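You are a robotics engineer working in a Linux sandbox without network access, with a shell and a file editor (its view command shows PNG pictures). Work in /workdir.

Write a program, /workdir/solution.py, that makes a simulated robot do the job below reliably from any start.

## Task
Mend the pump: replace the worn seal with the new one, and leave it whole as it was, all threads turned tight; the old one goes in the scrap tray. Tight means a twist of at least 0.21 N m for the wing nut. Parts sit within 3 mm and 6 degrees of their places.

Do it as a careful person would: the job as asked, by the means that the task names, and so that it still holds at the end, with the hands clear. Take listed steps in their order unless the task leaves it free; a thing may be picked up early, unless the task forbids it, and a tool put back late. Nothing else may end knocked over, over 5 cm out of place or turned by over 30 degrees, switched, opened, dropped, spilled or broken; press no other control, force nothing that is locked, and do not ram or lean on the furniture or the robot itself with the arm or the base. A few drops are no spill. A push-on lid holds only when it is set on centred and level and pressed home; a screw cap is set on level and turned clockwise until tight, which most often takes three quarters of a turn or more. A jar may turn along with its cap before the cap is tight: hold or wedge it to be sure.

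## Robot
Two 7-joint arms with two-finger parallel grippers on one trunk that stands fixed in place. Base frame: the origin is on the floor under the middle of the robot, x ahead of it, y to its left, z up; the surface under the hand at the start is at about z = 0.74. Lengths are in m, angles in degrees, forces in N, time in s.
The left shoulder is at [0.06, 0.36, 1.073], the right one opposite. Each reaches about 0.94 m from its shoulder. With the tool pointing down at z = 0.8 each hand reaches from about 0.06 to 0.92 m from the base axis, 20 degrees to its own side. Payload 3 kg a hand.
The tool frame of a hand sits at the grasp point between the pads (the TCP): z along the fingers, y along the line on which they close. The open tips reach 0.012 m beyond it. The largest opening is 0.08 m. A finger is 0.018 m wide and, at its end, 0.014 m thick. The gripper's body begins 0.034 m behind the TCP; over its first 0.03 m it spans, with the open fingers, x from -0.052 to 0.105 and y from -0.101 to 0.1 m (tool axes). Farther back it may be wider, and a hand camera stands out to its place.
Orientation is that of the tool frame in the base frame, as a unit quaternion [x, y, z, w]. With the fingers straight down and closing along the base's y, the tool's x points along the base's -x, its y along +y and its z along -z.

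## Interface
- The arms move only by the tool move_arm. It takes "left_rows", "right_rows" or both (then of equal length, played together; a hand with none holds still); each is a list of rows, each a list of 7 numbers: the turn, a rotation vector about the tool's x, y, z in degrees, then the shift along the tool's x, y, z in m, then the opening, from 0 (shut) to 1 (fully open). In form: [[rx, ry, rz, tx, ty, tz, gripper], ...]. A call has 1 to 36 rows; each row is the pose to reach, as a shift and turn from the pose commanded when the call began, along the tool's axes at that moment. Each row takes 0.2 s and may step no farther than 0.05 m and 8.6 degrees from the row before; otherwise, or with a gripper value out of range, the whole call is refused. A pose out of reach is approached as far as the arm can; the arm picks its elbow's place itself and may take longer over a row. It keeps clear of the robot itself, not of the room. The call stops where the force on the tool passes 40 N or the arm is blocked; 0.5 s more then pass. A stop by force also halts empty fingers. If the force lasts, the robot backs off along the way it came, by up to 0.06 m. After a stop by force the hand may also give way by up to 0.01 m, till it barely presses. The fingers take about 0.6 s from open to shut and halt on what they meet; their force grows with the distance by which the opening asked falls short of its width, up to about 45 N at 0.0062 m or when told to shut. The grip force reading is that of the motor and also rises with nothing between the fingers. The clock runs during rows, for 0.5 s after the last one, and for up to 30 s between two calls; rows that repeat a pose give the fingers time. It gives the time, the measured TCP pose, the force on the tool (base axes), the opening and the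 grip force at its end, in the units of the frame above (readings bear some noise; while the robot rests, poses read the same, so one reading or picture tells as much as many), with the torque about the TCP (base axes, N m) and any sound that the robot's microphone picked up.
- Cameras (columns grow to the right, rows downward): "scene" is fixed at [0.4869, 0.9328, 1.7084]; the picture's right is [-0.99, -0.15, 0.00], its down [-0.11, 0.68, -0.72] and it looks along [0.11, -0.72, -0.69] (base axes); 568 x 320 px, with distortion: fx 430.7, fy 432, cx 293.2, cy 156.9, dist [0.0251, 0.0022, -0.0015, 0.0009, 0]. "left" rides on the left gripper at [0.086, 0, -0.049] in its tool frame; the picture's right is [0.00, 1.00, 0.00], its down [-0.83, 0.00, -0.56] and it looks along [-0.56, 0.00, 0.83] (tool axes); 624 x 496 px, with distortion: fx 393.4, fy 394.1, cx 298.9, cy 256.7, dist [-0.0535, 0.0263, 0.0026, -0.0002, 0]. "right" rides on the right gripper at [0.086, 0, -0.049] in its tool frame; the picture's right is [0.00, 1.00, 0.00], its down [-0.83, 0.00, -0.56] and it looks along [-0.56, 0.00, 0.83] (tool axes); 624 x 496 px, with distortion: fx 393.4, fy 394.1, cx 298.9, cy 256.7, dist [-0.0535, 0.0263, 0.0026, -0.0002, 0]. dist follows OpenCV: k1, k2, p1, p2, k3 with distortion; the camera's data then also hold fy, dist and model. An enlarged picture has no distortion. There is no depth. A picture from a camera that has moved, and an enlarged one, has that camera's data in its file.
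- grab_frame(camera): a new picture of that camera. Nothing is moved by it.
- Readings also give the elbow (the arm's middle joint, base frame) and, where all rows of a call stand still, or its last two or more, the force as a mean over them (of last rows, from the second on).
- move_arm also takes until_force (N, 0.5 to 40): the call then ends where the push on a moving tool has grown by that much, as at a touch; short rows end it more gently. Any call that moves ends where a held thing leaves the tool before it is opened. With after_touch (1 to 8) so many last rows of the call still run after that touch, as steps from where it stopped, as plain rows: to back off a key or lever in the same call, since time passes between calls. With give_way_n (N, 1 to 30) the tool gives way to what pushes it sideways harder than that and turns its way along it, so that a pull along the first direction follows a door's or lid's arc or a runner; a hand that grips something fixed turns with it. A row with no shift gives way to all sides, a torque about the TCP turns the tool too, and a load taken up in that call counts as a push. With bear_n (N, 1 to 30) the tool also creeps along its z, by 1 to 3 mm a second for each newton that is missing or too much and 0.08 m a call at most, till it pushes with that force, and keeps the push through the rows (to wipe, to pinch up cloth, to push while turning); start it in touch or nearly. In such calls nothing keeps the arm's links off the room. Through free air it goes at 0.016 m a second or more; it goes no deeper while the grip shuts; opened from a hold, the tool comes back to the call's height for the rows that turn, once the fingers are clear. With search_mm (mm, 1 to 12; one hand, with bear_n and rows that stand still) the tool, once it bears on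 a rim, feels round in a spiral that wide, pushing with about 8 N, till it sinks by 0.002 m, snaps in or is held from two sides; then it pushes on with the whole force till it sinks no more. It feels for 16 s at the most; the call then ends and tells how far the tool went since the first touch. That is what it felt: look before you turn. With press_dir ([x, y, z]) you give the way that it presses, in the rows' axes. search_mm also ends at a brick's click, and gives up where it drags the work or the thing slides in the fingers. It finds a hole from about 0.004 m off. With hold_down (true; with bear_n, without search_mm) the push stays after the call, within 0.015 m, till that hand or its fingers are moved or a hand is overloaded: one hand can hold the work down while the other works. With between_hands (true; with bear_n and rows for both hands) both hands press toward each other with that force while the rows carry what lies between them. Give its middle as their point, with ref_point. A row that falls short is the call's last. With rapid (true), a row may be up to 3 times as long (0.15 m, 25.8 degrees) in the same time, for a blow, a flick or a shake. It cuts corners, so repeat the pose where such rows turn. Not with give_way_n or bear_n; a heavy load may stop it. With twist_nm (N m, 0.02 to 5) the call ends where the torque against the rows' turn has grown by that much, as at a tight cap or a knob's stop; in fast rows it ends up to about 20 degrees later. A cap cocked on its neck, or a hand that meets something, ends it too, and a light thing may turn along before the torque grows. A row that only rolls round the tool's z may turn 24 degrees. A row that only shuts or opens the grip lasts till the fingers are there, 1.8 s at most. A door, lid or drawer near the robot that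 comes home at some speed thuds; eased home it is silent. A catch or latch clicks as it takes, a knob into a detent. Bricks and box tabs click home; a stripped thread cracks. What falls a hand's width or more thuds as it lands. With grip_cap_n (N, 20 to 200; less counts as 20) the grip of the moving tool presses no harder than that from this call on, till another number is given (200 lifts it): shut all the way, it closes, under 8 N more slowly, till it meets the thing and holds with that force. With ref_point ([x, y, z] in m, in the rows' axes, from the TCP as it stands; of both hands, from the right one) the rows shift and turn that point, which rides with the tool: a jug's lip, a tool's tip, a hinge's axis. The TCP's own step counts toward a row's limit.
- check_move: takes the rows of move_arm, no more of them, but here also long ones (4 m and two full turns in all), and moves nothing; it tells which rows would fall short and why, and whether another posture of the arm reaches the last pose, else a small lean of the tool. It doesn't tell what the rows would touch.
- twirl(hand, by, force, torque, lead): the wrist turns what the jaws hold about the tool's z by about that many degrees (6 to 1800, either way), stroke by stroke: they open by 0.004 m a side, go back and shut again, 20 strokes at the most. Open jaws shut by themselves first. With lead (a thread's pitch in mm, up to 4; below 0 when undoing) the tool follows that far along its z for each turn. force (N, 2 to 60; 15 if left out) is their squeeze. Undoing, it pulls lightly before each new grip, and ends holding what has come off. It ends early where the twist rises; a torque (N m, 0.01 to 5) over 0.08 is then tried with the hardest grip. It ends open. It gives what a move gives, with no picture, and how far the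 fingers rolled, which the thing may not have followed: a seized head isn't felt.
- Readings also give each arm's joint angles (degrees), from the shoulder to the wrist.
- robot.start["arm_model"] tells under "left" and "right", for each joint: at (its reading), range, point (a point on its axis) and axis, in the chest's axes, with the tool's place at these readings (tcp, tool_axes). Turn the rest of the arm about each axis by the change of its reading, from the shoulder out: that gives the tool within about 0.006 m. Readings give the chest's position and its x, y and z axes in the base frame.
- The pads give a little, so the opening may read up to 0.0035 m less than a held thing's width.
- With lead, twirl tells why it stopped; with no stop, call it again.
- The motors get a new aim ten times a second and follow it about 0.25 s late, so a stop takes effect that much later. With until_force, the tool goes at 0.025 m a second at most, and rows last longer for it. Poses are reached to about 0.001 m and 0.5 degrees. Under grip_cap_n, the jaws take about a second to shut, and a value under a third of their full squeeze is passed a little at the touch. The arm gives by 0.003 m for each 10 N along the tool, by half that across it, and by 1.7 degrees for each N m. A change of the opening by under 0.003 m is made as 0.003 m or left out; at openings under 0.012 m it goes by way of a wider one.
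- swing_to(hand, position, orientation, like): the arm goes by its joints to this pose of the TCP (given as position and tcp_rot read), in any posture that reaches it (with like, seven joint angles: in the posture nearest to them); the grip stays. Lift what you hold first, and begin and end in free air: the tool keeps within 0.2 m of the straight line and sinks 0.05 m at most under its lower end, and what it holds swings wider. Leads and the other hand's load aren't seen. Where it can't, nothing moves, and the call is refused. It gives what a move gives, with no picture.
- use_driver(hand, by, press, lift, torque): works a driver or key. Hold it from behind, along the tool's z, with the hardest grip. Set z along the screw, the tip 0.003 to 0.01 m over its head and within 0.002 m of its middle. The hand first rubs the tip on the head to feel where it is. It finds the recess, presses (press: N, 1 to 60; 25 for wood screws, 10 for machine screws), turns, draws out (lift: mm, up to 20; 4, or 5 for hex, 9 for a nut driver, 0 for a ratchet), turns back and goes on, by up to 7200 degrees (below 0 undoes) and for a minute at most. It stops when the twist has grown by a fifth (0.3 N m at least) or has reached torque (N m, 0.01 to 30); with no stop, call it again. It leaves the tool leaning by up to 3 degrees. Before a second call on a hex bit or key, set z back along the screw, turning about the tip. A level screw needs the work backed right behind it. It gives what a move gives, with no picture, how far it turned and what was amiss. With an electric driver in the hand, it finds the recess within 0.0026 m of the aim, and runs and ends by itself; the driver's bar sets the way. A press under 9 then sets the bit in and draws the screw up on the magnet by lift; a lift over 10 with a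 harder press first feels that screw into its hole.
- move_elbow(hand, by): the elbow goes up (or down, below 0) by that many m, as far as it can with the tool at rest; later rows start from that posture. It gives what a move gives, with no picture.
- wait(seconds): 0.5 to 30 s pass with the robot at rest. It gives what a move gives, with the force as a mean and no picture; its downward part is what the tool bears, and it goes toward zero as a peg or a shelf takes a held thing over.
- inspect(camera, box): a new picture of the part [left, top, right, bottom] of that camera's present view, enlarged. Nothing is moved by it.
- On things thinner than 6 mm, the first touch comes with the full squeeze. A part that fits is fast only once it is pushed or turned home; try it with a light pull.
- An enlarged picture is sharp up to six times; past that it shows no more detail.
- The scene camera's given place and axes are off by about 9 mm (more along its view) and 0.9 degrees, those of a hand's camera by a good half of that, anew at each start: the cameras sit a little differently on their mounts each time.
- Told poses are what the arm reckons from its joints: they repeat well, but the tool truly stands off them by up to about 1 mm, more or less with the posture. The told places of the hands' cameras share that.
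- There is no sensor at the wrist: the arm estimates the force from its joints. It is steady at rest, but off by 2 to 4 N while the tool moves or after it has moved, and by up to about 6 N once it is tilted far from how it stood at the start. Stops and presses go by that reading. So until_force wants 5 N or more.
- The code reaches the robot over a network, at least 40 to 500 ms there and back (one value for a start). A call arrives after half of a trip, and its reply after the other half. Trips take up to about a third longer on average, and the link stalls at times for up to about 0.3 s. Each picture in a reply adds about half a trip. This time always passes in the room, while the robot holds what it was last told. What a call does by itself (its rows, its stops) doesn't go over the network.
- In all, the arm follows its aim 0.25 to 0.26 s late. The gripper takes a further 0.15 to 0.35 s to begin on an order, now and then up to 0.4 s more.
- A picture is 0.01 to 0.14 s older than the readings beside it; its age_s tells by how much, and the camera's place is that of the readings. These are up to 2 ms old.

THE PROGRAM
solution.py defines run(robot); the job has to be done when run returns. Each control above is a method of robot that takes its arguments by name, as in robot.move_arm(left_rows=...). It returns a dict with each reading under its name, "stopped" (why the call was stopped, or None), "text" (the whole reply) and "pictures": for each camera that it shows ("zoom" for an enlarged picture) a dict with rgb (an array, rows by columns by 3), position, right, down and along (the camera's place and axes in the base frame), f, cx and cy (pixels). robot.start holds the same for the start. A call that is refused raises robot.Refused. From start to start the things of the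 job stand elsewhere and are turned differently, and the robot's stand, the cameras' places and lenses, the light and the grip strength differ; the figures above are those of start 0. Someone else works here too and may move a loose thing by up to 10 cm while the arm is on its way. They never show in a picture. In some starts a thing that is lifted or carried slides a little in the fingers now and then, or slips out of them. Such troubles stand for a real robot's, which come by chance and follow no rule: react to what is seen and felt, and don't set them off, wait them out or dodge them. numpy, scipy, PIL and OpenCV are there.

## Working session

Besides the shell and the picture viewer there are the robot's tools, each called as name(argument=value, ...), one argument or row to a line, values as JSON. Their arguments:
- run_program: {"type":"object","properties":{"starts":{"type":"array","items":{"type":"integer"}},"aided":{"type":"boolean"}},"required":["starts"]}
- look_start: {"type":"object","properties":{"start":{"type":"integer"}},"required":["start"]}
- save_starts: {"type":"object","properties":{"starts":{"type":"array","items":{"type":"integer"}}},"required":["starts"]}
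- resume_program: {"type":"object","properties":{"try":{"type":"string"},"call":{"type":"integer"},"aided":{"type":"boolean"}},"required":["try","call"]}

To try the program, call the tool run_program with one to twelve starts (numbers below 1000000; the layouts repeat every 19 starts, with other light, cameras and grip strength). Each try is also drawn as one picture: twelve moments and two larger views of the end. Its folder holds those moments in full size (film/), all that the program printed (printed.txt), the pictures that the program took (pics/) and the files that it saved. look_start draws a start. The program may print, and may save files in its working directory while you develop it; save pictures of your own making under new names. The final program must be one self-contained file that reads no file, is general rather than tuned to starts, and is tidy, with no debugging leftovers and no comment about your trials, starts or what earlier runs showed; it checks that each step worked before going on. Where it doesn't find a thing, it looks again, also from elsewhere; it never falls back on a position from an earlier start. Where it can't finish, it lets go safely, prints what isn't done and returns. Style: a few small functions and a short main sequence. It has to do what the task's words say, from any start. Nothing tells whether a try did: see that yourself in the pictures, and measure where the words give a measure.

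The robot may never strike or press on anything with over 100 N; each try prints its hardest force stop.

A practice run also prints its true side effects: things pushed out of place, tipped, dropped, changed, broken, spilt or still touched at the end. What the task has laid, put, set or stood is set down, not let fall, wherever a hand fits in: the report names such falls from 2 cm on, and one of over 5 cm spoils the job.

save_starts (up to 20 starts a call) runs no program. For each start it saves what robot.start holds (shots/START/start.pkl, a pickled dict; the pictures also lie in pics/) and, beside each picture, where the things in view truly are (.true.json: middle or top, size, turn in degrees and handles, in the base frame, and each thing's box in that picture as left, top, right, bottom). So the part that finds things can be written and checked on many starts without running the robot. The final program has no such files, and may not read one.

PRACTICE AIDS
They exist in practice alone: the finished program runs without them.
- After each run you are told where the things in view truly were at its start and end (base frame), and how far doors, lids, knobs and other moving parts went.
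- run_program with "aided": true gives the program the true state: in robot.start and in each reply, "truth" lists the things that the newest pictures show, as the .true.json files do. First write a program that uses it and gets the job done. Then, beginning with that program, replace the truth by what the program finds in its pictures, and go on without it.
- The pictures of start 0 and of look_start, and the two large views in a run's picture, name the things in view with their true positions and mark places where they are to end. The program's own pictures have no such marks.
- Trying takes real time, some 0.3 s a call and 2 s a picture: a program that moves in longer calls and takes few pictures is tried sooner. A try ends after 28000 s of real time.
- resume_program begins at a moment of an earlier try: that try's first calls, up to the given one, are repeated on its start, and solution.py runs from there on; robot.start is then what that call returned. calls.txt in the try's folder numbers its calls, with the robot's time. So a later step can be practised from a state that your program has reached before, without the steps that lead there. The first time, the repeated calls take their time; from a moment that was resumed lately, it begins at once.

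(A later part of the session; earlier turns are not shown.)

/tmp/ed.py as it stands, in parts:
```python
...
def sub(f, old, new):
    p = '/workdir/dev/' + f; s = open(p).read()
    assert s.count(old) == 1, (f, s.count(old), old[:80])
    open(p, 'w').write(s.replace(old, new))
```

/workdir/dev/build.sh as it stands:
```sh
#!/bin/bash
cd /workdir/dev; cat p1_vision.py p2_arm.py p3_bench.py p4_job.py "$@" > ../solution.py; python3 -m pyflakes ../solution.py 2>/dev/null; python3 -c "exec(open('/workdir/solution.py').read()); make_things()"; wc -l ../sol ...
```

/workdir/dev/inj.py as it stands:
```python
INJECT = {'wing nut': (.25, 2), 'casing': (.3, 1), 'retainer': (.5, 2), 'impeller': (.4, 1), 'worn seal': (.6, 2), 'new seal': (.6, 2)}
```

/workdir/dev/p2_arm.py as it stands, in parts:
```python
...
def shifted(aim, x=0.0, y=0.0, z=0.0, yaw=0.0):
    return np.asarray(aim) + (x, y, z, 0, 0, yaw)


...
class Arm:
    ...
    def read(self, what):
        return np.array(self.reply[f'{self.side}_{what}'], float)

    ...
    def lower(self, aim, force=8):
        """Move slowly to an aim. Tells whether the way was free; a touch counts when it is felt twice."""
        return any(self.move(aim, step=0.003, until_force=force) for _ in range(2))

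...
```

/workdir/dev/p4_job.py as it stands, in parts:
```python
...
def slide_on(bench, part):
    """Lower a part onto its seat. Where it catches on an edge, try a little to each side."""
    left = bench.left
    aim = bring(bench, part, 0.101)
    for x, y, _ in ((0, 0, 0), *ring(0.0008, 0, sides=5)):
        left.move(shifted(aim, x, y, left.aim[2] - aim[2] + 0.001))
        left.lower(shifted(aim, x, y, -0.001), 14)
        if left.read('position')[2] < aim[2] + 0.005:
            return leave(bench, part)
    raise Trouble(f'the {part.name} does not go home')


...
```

View /workdir/runs/047_start430/film.png

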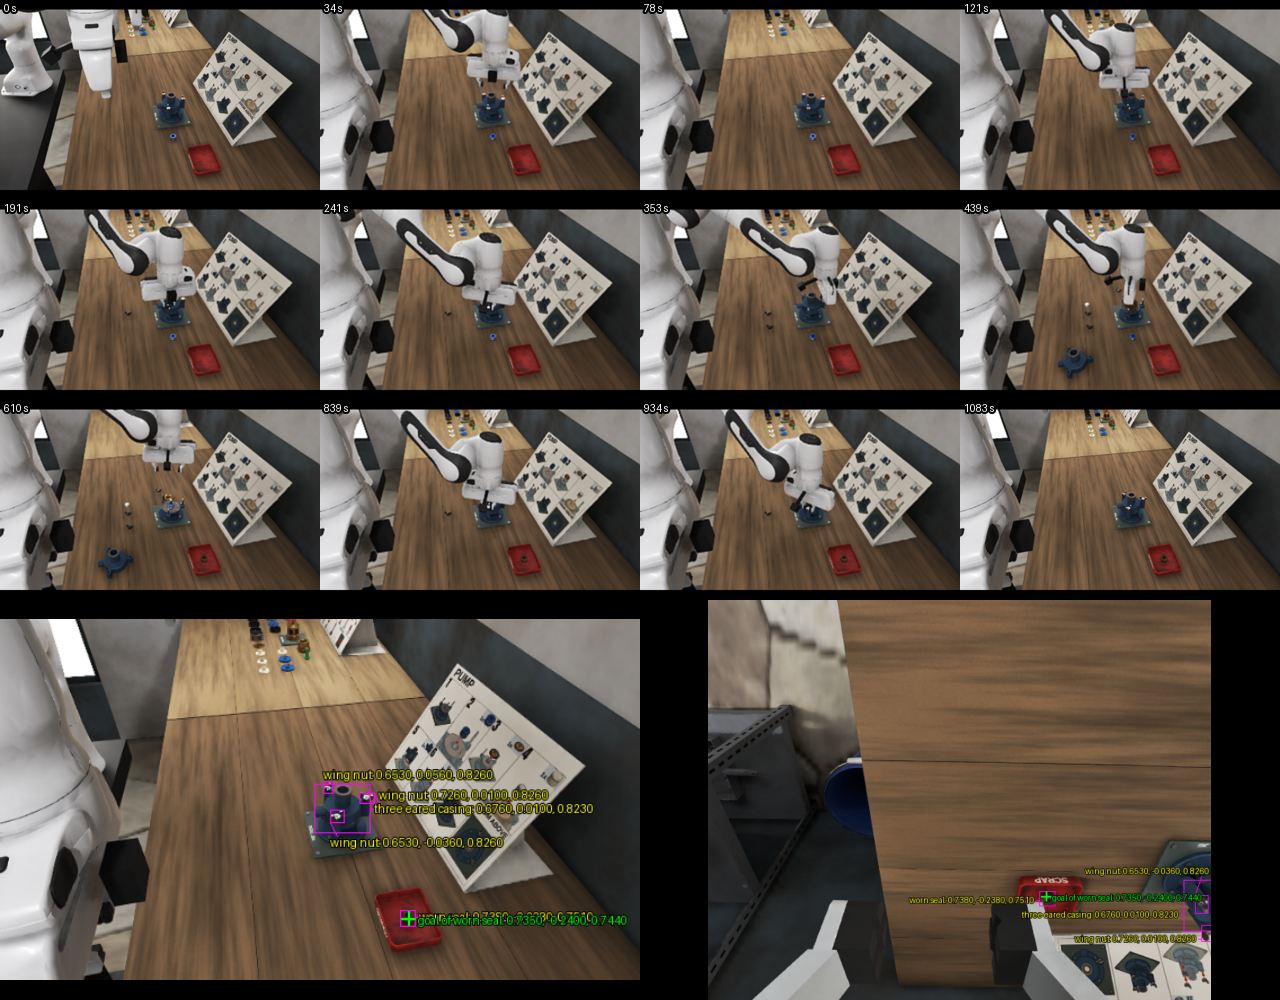

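```bash
cd /workdir/runs; sed -n 183,200p 047_start421/log.txt | cut -c1-420; echo; sed -n 170,186p 047_start427/log.txt | cut -c1-420; echo; for d in 047_* 042_*; do grep -m1 "lower<slide_on" $d/log.txt | cut -c1-150; grep -m1 "calib" $d/log.txt >/dev/null; done; grep -h "calib" 047_*/log.txt | awk 'NR%3==2' | cut -c1-70
```

```text
    183 spot new seal span 0.008 agree 0.89 [0.7357 0.2888 0.7398] yaw -49.8 tilt 0 moved [ 0.3 -0.2  0. ] TRUE [0.735, 0.289, 0.747] yaw 75.0 tilt 0
  184 517s l settle<take n2 [0.7355 0.2894 0.7786] [  0.    0.2 -19.9] F [-2.0, 2.4, -0.6] Tz 0.01 gap 0.034  
  185 swing err [-0.1  0.5  0.1] 
  186 520s l lower<take n9 [0.7354 0.289  0.7569] [  0.    0.2 -19.8] F [0.9, -0.1, -1.9] Tz 0.11 gap 0.034  
  187 522s l grip<take n2 [0.7353 0.2891 0.7557] [  0.    0.2 -19.8] F [0.1, 0.6, 0.4] Tz 0.09 gap 0.0231  
  188 523s l pick<fetch n3 [0.7354 0.2887 0.7811] [  0.    0.2 -19.9] F [-1.4, 0.7, -1.1] Tz 0.05 gap 0.0231  
  189 526s l travel<bring n15 [0.6745 0.1094 0.8577] [  0.    0.2 -19.9] F [-2.1, 0.2, -0.6] Tz 0.13 gap 0.0231  
    190 held new seal agree 0.66 [ 0.     -0.0003  0.0152] yaw -150.0 tilt 180 TRUE [0.675, 0.11, 0.849] yaw 75.0 tilt 0
    190 hold changed [ 0.15 -0.26  1.33] yaw 0.0
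  191 528s l settle<bring n2 [0.6757 0.1097 0.856 ] [  0.    0.2 -19.8] F [-0.9, 1.4, -0.8] Tz 0.09 gap 0.0231  
  192 swing err [ 0.6 -0.1  0.1] 
  193 530s l slide_on<persist n2 [0.6757 0.1098 0.857 ] [  0.    0.2 -19.9] F [-1.4, -0.2, -1.9] Tz 0.14 gap 0.0231  
  194 534s l lower<slide_on n19 [0.6747 0.1095 0.8047] [  0.    0.2 -19.8] F [-1.1, 1.4, 3.1] Tz 0.0 gap 0.0231  
  195 536s l grip<let_go n2 [0.6745 0.1096 0.8044] [  0.    0.2 -19.9] F [-0.6, 1.1, 0.3] Tz 0.09 gap 0.0343  stopped in row 1 (left hand): the force on the tool passed its limit at 40 N (the readings are from after the 
  196 537s l let_go<leave n3 [0.6752 0.1091 0.8545] [  0.    0.2 -19.8] F [-1.7, 1.6, -0.3] Tz 0.1 gap 0.0343  
    197 spot new seal span 0.004 agree 0.86 [0.6752 0.109  0.7888] yaw -49.8 tilt 0 moved [ 0.2 -0.6  0. ] TRUE [0.675, 0.109, 0.796] yaw 75.0 tilt 0
    197 grasp impeller [ 0.6752 -0.0906  0.7398] yaw -1.8 tilt 0 left [  0.6752  -0.0906   0.7613  -0.      -0.     -16.8096] opening 0.0280
  198 541s l travel<take n9 [ 0.676  -0.0908  0.8107] [ -0.1   0.2 -16.8] F [-2.2, 1.1, 0.3] Tz 0.18 gap 0.0281  

    171 spot new seal span 0.008 agree 0.82 [0.6661 0.2724 0.7395] yaw 0.0 tilt 0 moved [-0.   0.1  0. ] TRUE [0.667, 0.271, 0.747] yaw -58.0 tilt 0
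  172 546s l settle<take n2 [0.6658 0.2723 0.7776] [ -0.2   0.1 -15.1] F [-0.9, -0.6, 0.3] Tz 0.03 gap 0.0329  
  173 swing err [-0.2  0.2 -0.1] 
  174 550s l lower<take n9 [0.6663 0.2722 0.7556] [ -0.1   0.  -15.1] F [-0.6, -2.4, 1.4] Tz 0.12 gap 0.0329  
  175 552s l grip<take n2 [0.6664 0.2722 0.756 ] [ -0.1   0.  -15.1] F [-0.5, -2.3, 1.9] Tz 0.12 gap 0.0232  
  176 553s l pick<fetch n3 [0.6659 0.2717 0.7806] [ -0.2   0.  -15.1] F [-2.1, -1.6, 0.0] Tz -0.04 gap 0.0232  
  177 557s l travel<bring n13 [0.6243 0.1109 0.8571] [  0.    0.1 -20. ] F [-0.4, -1.1, 0.0] Tz 0.03 gap 0.0232  
    178 held new seal agree 0.63 [0.     0.0007 0.0166] yaw 165.0 tilt 180 TRUE [0.624, 0.11, 0.848] yaw -63.0 tilt 0
    178 hold changed [ 0.19  0.71 -0.09] yaw 0.0
  179 559s l settle<bring n2 [0.6248 0.1102 0.8571] [  0.    0.1 -20. ] F [-1.2, -1.3, -0.1] Tz 0.06 gap 0.0232  
  180 swing err [ 0.2 -0.3  0.1] 
  181 561s l slide_on<persist n2 [0.6249 0.1104 0.8582] [  0.    0.1 -20. ] F [-1.6, -0.7, -0.6] Tz 0.03 gap 0.0232  
  182 566s l lower<slide_on n19 [0.6244 0.1109 0.8052] [  0.    0.1 -20. ] F [-1.5, -2.6, 1.0] Tz 0.09 gap 0.0232  stopped in row 19 (left hand): the force on the tool passed its limit at 40 N (the readings are from after the
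  183 567s l lower<slide_on n2 [0.6251 0.1102 0.8053] [  0.1   0.1 -20. ] F [-1.6, -1.5, 2.1] Tz 0.08 gap 0.0232  
  184 569s l grip<let_go n2 [0.625  0.1104 0.804 ] [  0.1   0.1 -20. ] F [-0.1, -2.6, 0.1] Tz 0.0 gap 0.0344  
  185 570s l let_go<leave n3 [0.625  0.1099 0.8544] [  0.1  -0.  -19.9] F [-1.3, -1.6, -1.4] Tz -0.09 gap 0.0344  
    186 spot new seal span 0.004 agree 0.81 [0.625  0.1108 0.7885] yaw -5.0 tilt 0 moved [ 0.2 -0.3  0. ] TRUE [0.625, 0.11, 0.796] yaw -62.0 tilt 0

  181 500s l lower<slide_on n19 [0.6253 0.2098 0.805 ] [  0.1   0.1 -19.9] F [0.8, -0.4, 2.7] Tz -0.04 gap 0.0218  
  194 534s l lower<slide_on n19 [0.6747 0.1095 0.8047] [  0.    0.2 -19.8] F [-1.1, 1.4, 3.1] Tz 0.0 gap 0.0231  
  192 600s l lower<slide_on n19 [0.6745 0.1602 0.8053] [  0.    0.1 -20. ] F [0.9, -2.4, 1.9] Tz -0.02 gap 0.023  
  184 567s l lower<slide_on n19 [0.6246 0.21   0.8053] [  0.1   0.1 -20. ] F [-1.2, 1.5, 5.2] Tz 0.2 gap 0.0217  
  180 539s l lower<slide_on n19 [0.6256 0.0598 0.8058] [  0.    0.1 -20.1] F [0.5, 1.2, 2.4] Tz -0.03 gap 0.0216  
  192 527s l lower<slide_on n19 [0.7246 0.1099 0.805 ] [  0.    0.1 -20.3] F [1.2, -0.3, 2.8] Tz -0.02 gap 0.0235  
  192 520s l lower<slide_on n19 [0.7246 0.0097 0.8054] [  0.    0.1 -20.1] F [-0.3, -0.3, 2.1] Tz 0.09 gap 0.0232  
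  182 566s l lower<slide_on n19 [0.6244 0.1109 0.8052] [  0.    0.1 -20. ] F [-1.5, -2.6, 1.0] Tz 0.09 gap 0.0232  stopped in row 19 (left hand): the 
  193 517s l lower<slide_on n19 [0.7251 0.0603 0.8058] [  0.    0.2 -19.7] F [0.4, -2.2, 1.9] Tz 0.24 gap 0.0229  
  178 531s l lower<slide_on n19 [0.7252 0.0101 0.8054] [ -0.2  -0.2 -20. ] F [0.6, 0.1, 1.1] Tz 0.14 gap 0.0217  
  193 537s l lower<slide_on n19 [0.6754 0.0096 0.8057] [ -0.   -0.1 -20.3] F [-2.1, -1.9, 5.8] Tz -0.06 gap 0.0217  
  192 530s l lower<slide_on n19 [0.6247 0.0602 0.8054] [ -0.2  -0.2 -20.1] F [-0.1, 1.2, 4.0] Tz -0.02 gap 0.0231  
  177 503s l lower<slide_on n19 [0.7756 0.1601 0.8055] [ -0.2   0.  -20. ] F [-0.9, -0.6, 3.6] Tz 0.03 gap 0.0217  
  180 500s l lower<slide_on n19 [0.6252 0.2097 0.8053] [  0.2  -0.  -20.1] F [-1.1, 1.7, 3.1] Tz 0.12 gap 0.0218  
  192 588s l lower<slide_on n19 [0.6751 0.1116 0.8047] [  0.1  -0.  -19.9] F [-1.9, -1.1, 2.6] Tz -0.18 gap 0.0232  
  180 512s l lower<slide_on n19 [0.6756 0.1597 0.8055] [  0.1  -0.1 -19.9] F [0.6, -0.7, 1.5] Tz 0.0 gap 0.0234  
  181 548s l lower<slide_on n19 [0.6246 0.2104 0.8046] [  0.1  -0.  -20. ] F [1.7, 0.8, 4.1] Tz 0.08 gap 0.0218  
  177 512s l lower<slide_on n19 [0.6254 0.0598 0.8174] [ -0.   -0.2 -20.4] F [-0.5, 0.9, 0.2] Tz 0.1 gap 0.0217  stopped in row 17 (left hand): the fo
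  191 529s l lower<slide_on n19 [0.7248 0.1105 0.8044] [  0.    0.1 -20.2] F [-0.8, 0.6, 3.4] Tz -0.17 gap 0.0232  
  191 583s l lower<slide_on n19 [0.725  0.0097 0.8052] [ -0.   -0.2 -20.1] F [0.1, -1.8, 3.2] Tz 0.14 gap 0.0233  
  180 502s l lower<slide_on n19 [0.625  0.1096 0.806 ] [  0.1  -0.  -19.8] F [1.0, -0.3, 3.3] Tz 0.09 gap 0.023  
  191 547s l lower<slide_on n19 [0.7256 0.0599 0.8053] [ -0.   -0.2 -20. ] F [-0.7, 0.3, 2.7] Tz -0.12 gap 0.023  
  178 507s l lower<slide_on n19 [0.7251 0.0098 0.8057] [  0.    0.1 -20.2] F [1.2, 1.3, 4.2] Tz 0.0 gap 0.0218  
  191 532s l lower<slide_on n19 [0.6752 0.0092 0.8053] [ -0.1   0.1 -20.2] F [-1.3, -1.1, 1.7] Tz 0.0 gap 0.0218  
  10 17s l calibrate_left<survey n8 [0.5561 0.3297 1.0595] [0. 0. 0.] 
  16 26s l calibrate_left<survey n13 [0.6165 0.1699 0.94  ] [  0.2   0
  22 37s l calibrate_left<survey n20 [0.6167 0.1997 0.8998] [-0.1  0.1
  27 48s l feel_height<calibrate_left n3 [0.6244 0.2101 0.9166] [ 0.1 
  31 68s r travel<calibrate_right n8 [0.4848 0.1101 0.9599] [ 0.1  0. 
  8 17s l calibrate_left<survey n5 [ 0.6063 -0.0139  1.0595] [0.1 0.1 
  14 26s l calibrate_left<survey n11 [0.6269 0.1161 0.9397] [ 0.2 -0.1
  20 36s l calibrate_left<survey n10 [0.6666 0.1165 0.8999] [   0.    
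  24 48s l feel_height<calibrate_left n2 [0.6753 0.1093 0.8782] [ 0.1 
  29 71s r travel<calibrate_right n15 [ 0.6251 -0.0597  0.959 ] [ 0.2 
    34 calib [0.675  0.1095 0.7398] yaw -0.0 tilt 0 mount [ 4.9241 -2.
  12 26s l calibrate_left<survey n11 [0.6451 0.1877 0.9401] [ 0.1 -0.1
  18 39s l calibrate_left<survey n14 [0.6757 0.1578 0.9505] [   0.1   
    23 calib [0.6747 0.16   0.74  ] yaw -0.1 tilt 0 mount [-1.4476 -1.
    27 calib [0.6747 0.16   0.7397] yaw -0.1 tilt 0 mount [-1.4439 -1.
  33 86s r travel<calibrate_right n8 [0.5349 0.0598 0.9593] [-0.1 -0.2
  10 22s l calibrate_left<survey n8 [0.565  0.3465 1.06  ] [0. 0. 0.] 
  16 33s l calibrate_left<survey n13 [0.6248 0.1859 0.9402] [  0.1   0
  22 47s l calibrate_left<survey n20 [0.6248 0.2156 0.8999] [-0.   0.2
  27 58s l feel_height<calibrate_left n3 [0.6242 0.2105 0.9163] [-0.2 
  31 80s r travel<calibrate_right n8 [0.4848 0.11   0.9599] [-0.3  0.1
  8 18s l calibrate_left<survey n6 [ 0.5734 -0.0714  1.0598] [0. 0. 0.
  14 28s l calibrate_left<survey n11 [0.5933 0.0589 0.9402] [ 0.   0.2
  20 39s l calibrate_left<survey n10 [0.6334 0.0591 0.9   ] [  -0.1   
  24 52s l feel_height<calibrate_left n2 [0.6256 0.06   0.8782] [ 0.  
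  29 74s r travel<calibrate_right n15 [ 0.5749 -0.1096  0.9595] [ 0.1 
    34 calib [0.6253 0.0601 0.7399] yaw 0.1 tilt 0 mount [-0.812  -0.4
  12 20s l calibrate_left<survey n11 [0.6945 0.1296 0.9398] [ 0.2 -0. 
  18 30s l calibrate_left<survey n14 [0.7248 0.0997 0.9501] [   0.    
    23 calib [0.7247 0.1098 0.74  ] yaw -0.0 tilt 0 mount [ 4.0819 -4.
    27 calib [0.7247 0.1098 0.74  ] yaw -0.0 tilt 0 mount [ 4.0685 -4.
  33 71s r travel<calibrate_right n8 [0.5845 0.0097 0.9597] [ 0.1 -0.1
  10 19s l calibrate_left<survey n8 [0.6646 0.1389 1.06  ] [-0.1  0.  
  16 28s l calibrate_left<survey n13 [ 0.7247 -0.0208  0.9404] [  0.2 
  22 39s l calibrate_left<survey n20 [0.725  0.0088 0.8999] [ 0.1  0. 
  27 50s l feel_height<calibrate_left n3 [0.7248 0.0102 0.917 ] [ 0.1 
  31 70s r travel<calibrate_right n8 [ 0.5849 -0.0898  0.9606] [ 0.3 -
  8 20s l calibrate_left<survey n5 [ 0.5562 -0.0213  1.0598] [0.2 0.  
  14 30s l calibrate_left<survey n11 [0.5768 0.109  0.9402] [0.1 0.2 0
  20 42s l calibrate_left<survey n10 [0.6161 0.1082 0.9   ] [  -0.1   
  24 54s l feel_height<calibrate_left n2 [0.6243 0.1113 0.8782] [-0.  
  29 78s r travel<calibrate_right n15 [ 0.5752 -0.0583  0.9591] [ 0.1 
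    34 calib [0.6248 0.1112 0.7395] yaw 0.0 tilt 0 mount [-0.2289  6.5
  12 20s l calibrate_left<survey n11 [0.6944 0.0881 0.9397] [-0.2 -0.1
  18 30s l calibrate_left<survey n14 [0.7248 0.058  0.9493] [   0.    
    23 calib [0.7251 0.0598 0.74  ] yaw 0.0 tilt 0 mount [-2.3939 -3.7
    27 calib [0.7251 0.0598 0.7399] yaw 0.0 tilt 0 mount [-2.381  -3.7
  33 69s r travel<calibrate_right n8 [ 0.5856 -0.0407  0.9599] [-0.1  
  10 20s l calibrate_left<survey n8 [0.6644 0.1399 1.0597] [0.1 0.1 0.
  16 31s l calibrate_left<survey n13 [ 0.7246 -0.0208  0.9395] [  0.1 
  22 43s l calibrate_left<survey n20 [0.7243 0.0087 0.8993] [ 0.2 -0.1
  27 56s l feel_height<calibrate_left n3 [0.725  0.0107 0.9169] [-0.1 
  31 77s r travel<calibrate_right n8 [ 0.5846 -0.0901  0.9599] [ 0.  -
  8 16s l calibrate_left<survey n7 [ 0.6229 -0.1129  1.0596] [ 0.1 -0.
  14 24s l calibrate_left<survey n11 [0.6434 0.0171 0.94  ] [ 0.1 -0.1
  20 34s l calibrate_left<survey n10 [0.6833 0.0171 0.9001] [  -0.1   
  24 46s l feel_height<calibrate_left n2 [0.6748 0.0103 0.8787] [ 0.2 
  29 68s r travel<calibrate_right n15 [ 0.6253 -0.1602  0.9595] [ 0.1 
    34 calib [0.6751 0.0099 0.7403] yaw -0.1 tilt 0 mount [ 5.2531  3.
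  12 22s l calibrate_left<survey n11 [0.5952 0.0888 0.9402] [-0.  -0.2
  18 32s l calibrate_left<survey n14 [0.6252 0.0589 0.9497] [   0.1   
    23 calib [0.625  0.0603 0.74  ] yaw -0.1 tilt 0 mount [ 4.7003  0.
    27 calib [0.625  0.0603 0.7397] yaw -0.1 tilt 0 mount [ 4.6981  0.
  33 74s r travel<calibrate_right n8 [ 0.4857 -0.0393  0.959 ] [-0.3 -
```

```bash
cd /workdir/dev; mkdir -p old/v47; cp p[1-4]*.py old/v47/; cat /tmp/ed.py; python3 - <<'E'
exec(open('/tmp/ed.py').read())
sub('p4_job.py', "left.lower(shifted(aim, x, y, -0.001), 14)", "left.lower(shifted(aim, x, y), 14)")
E
grep -n "left.lower(shifted(aim, x, y" p4_job.py; ./build.sh p9_log.py inj.py
```

```text
import sys
def sub(f, old, new):
    p = '/workdir/dev/' + f; s = open(p).read()
    assert s.count(old) == 1, (f, s.count(old), old[:80])
    open(p, 'w').write(s.replace(old, new))
239:        left.lower(shifted(aim, x, y), 14)
1402 ../solution.py
```

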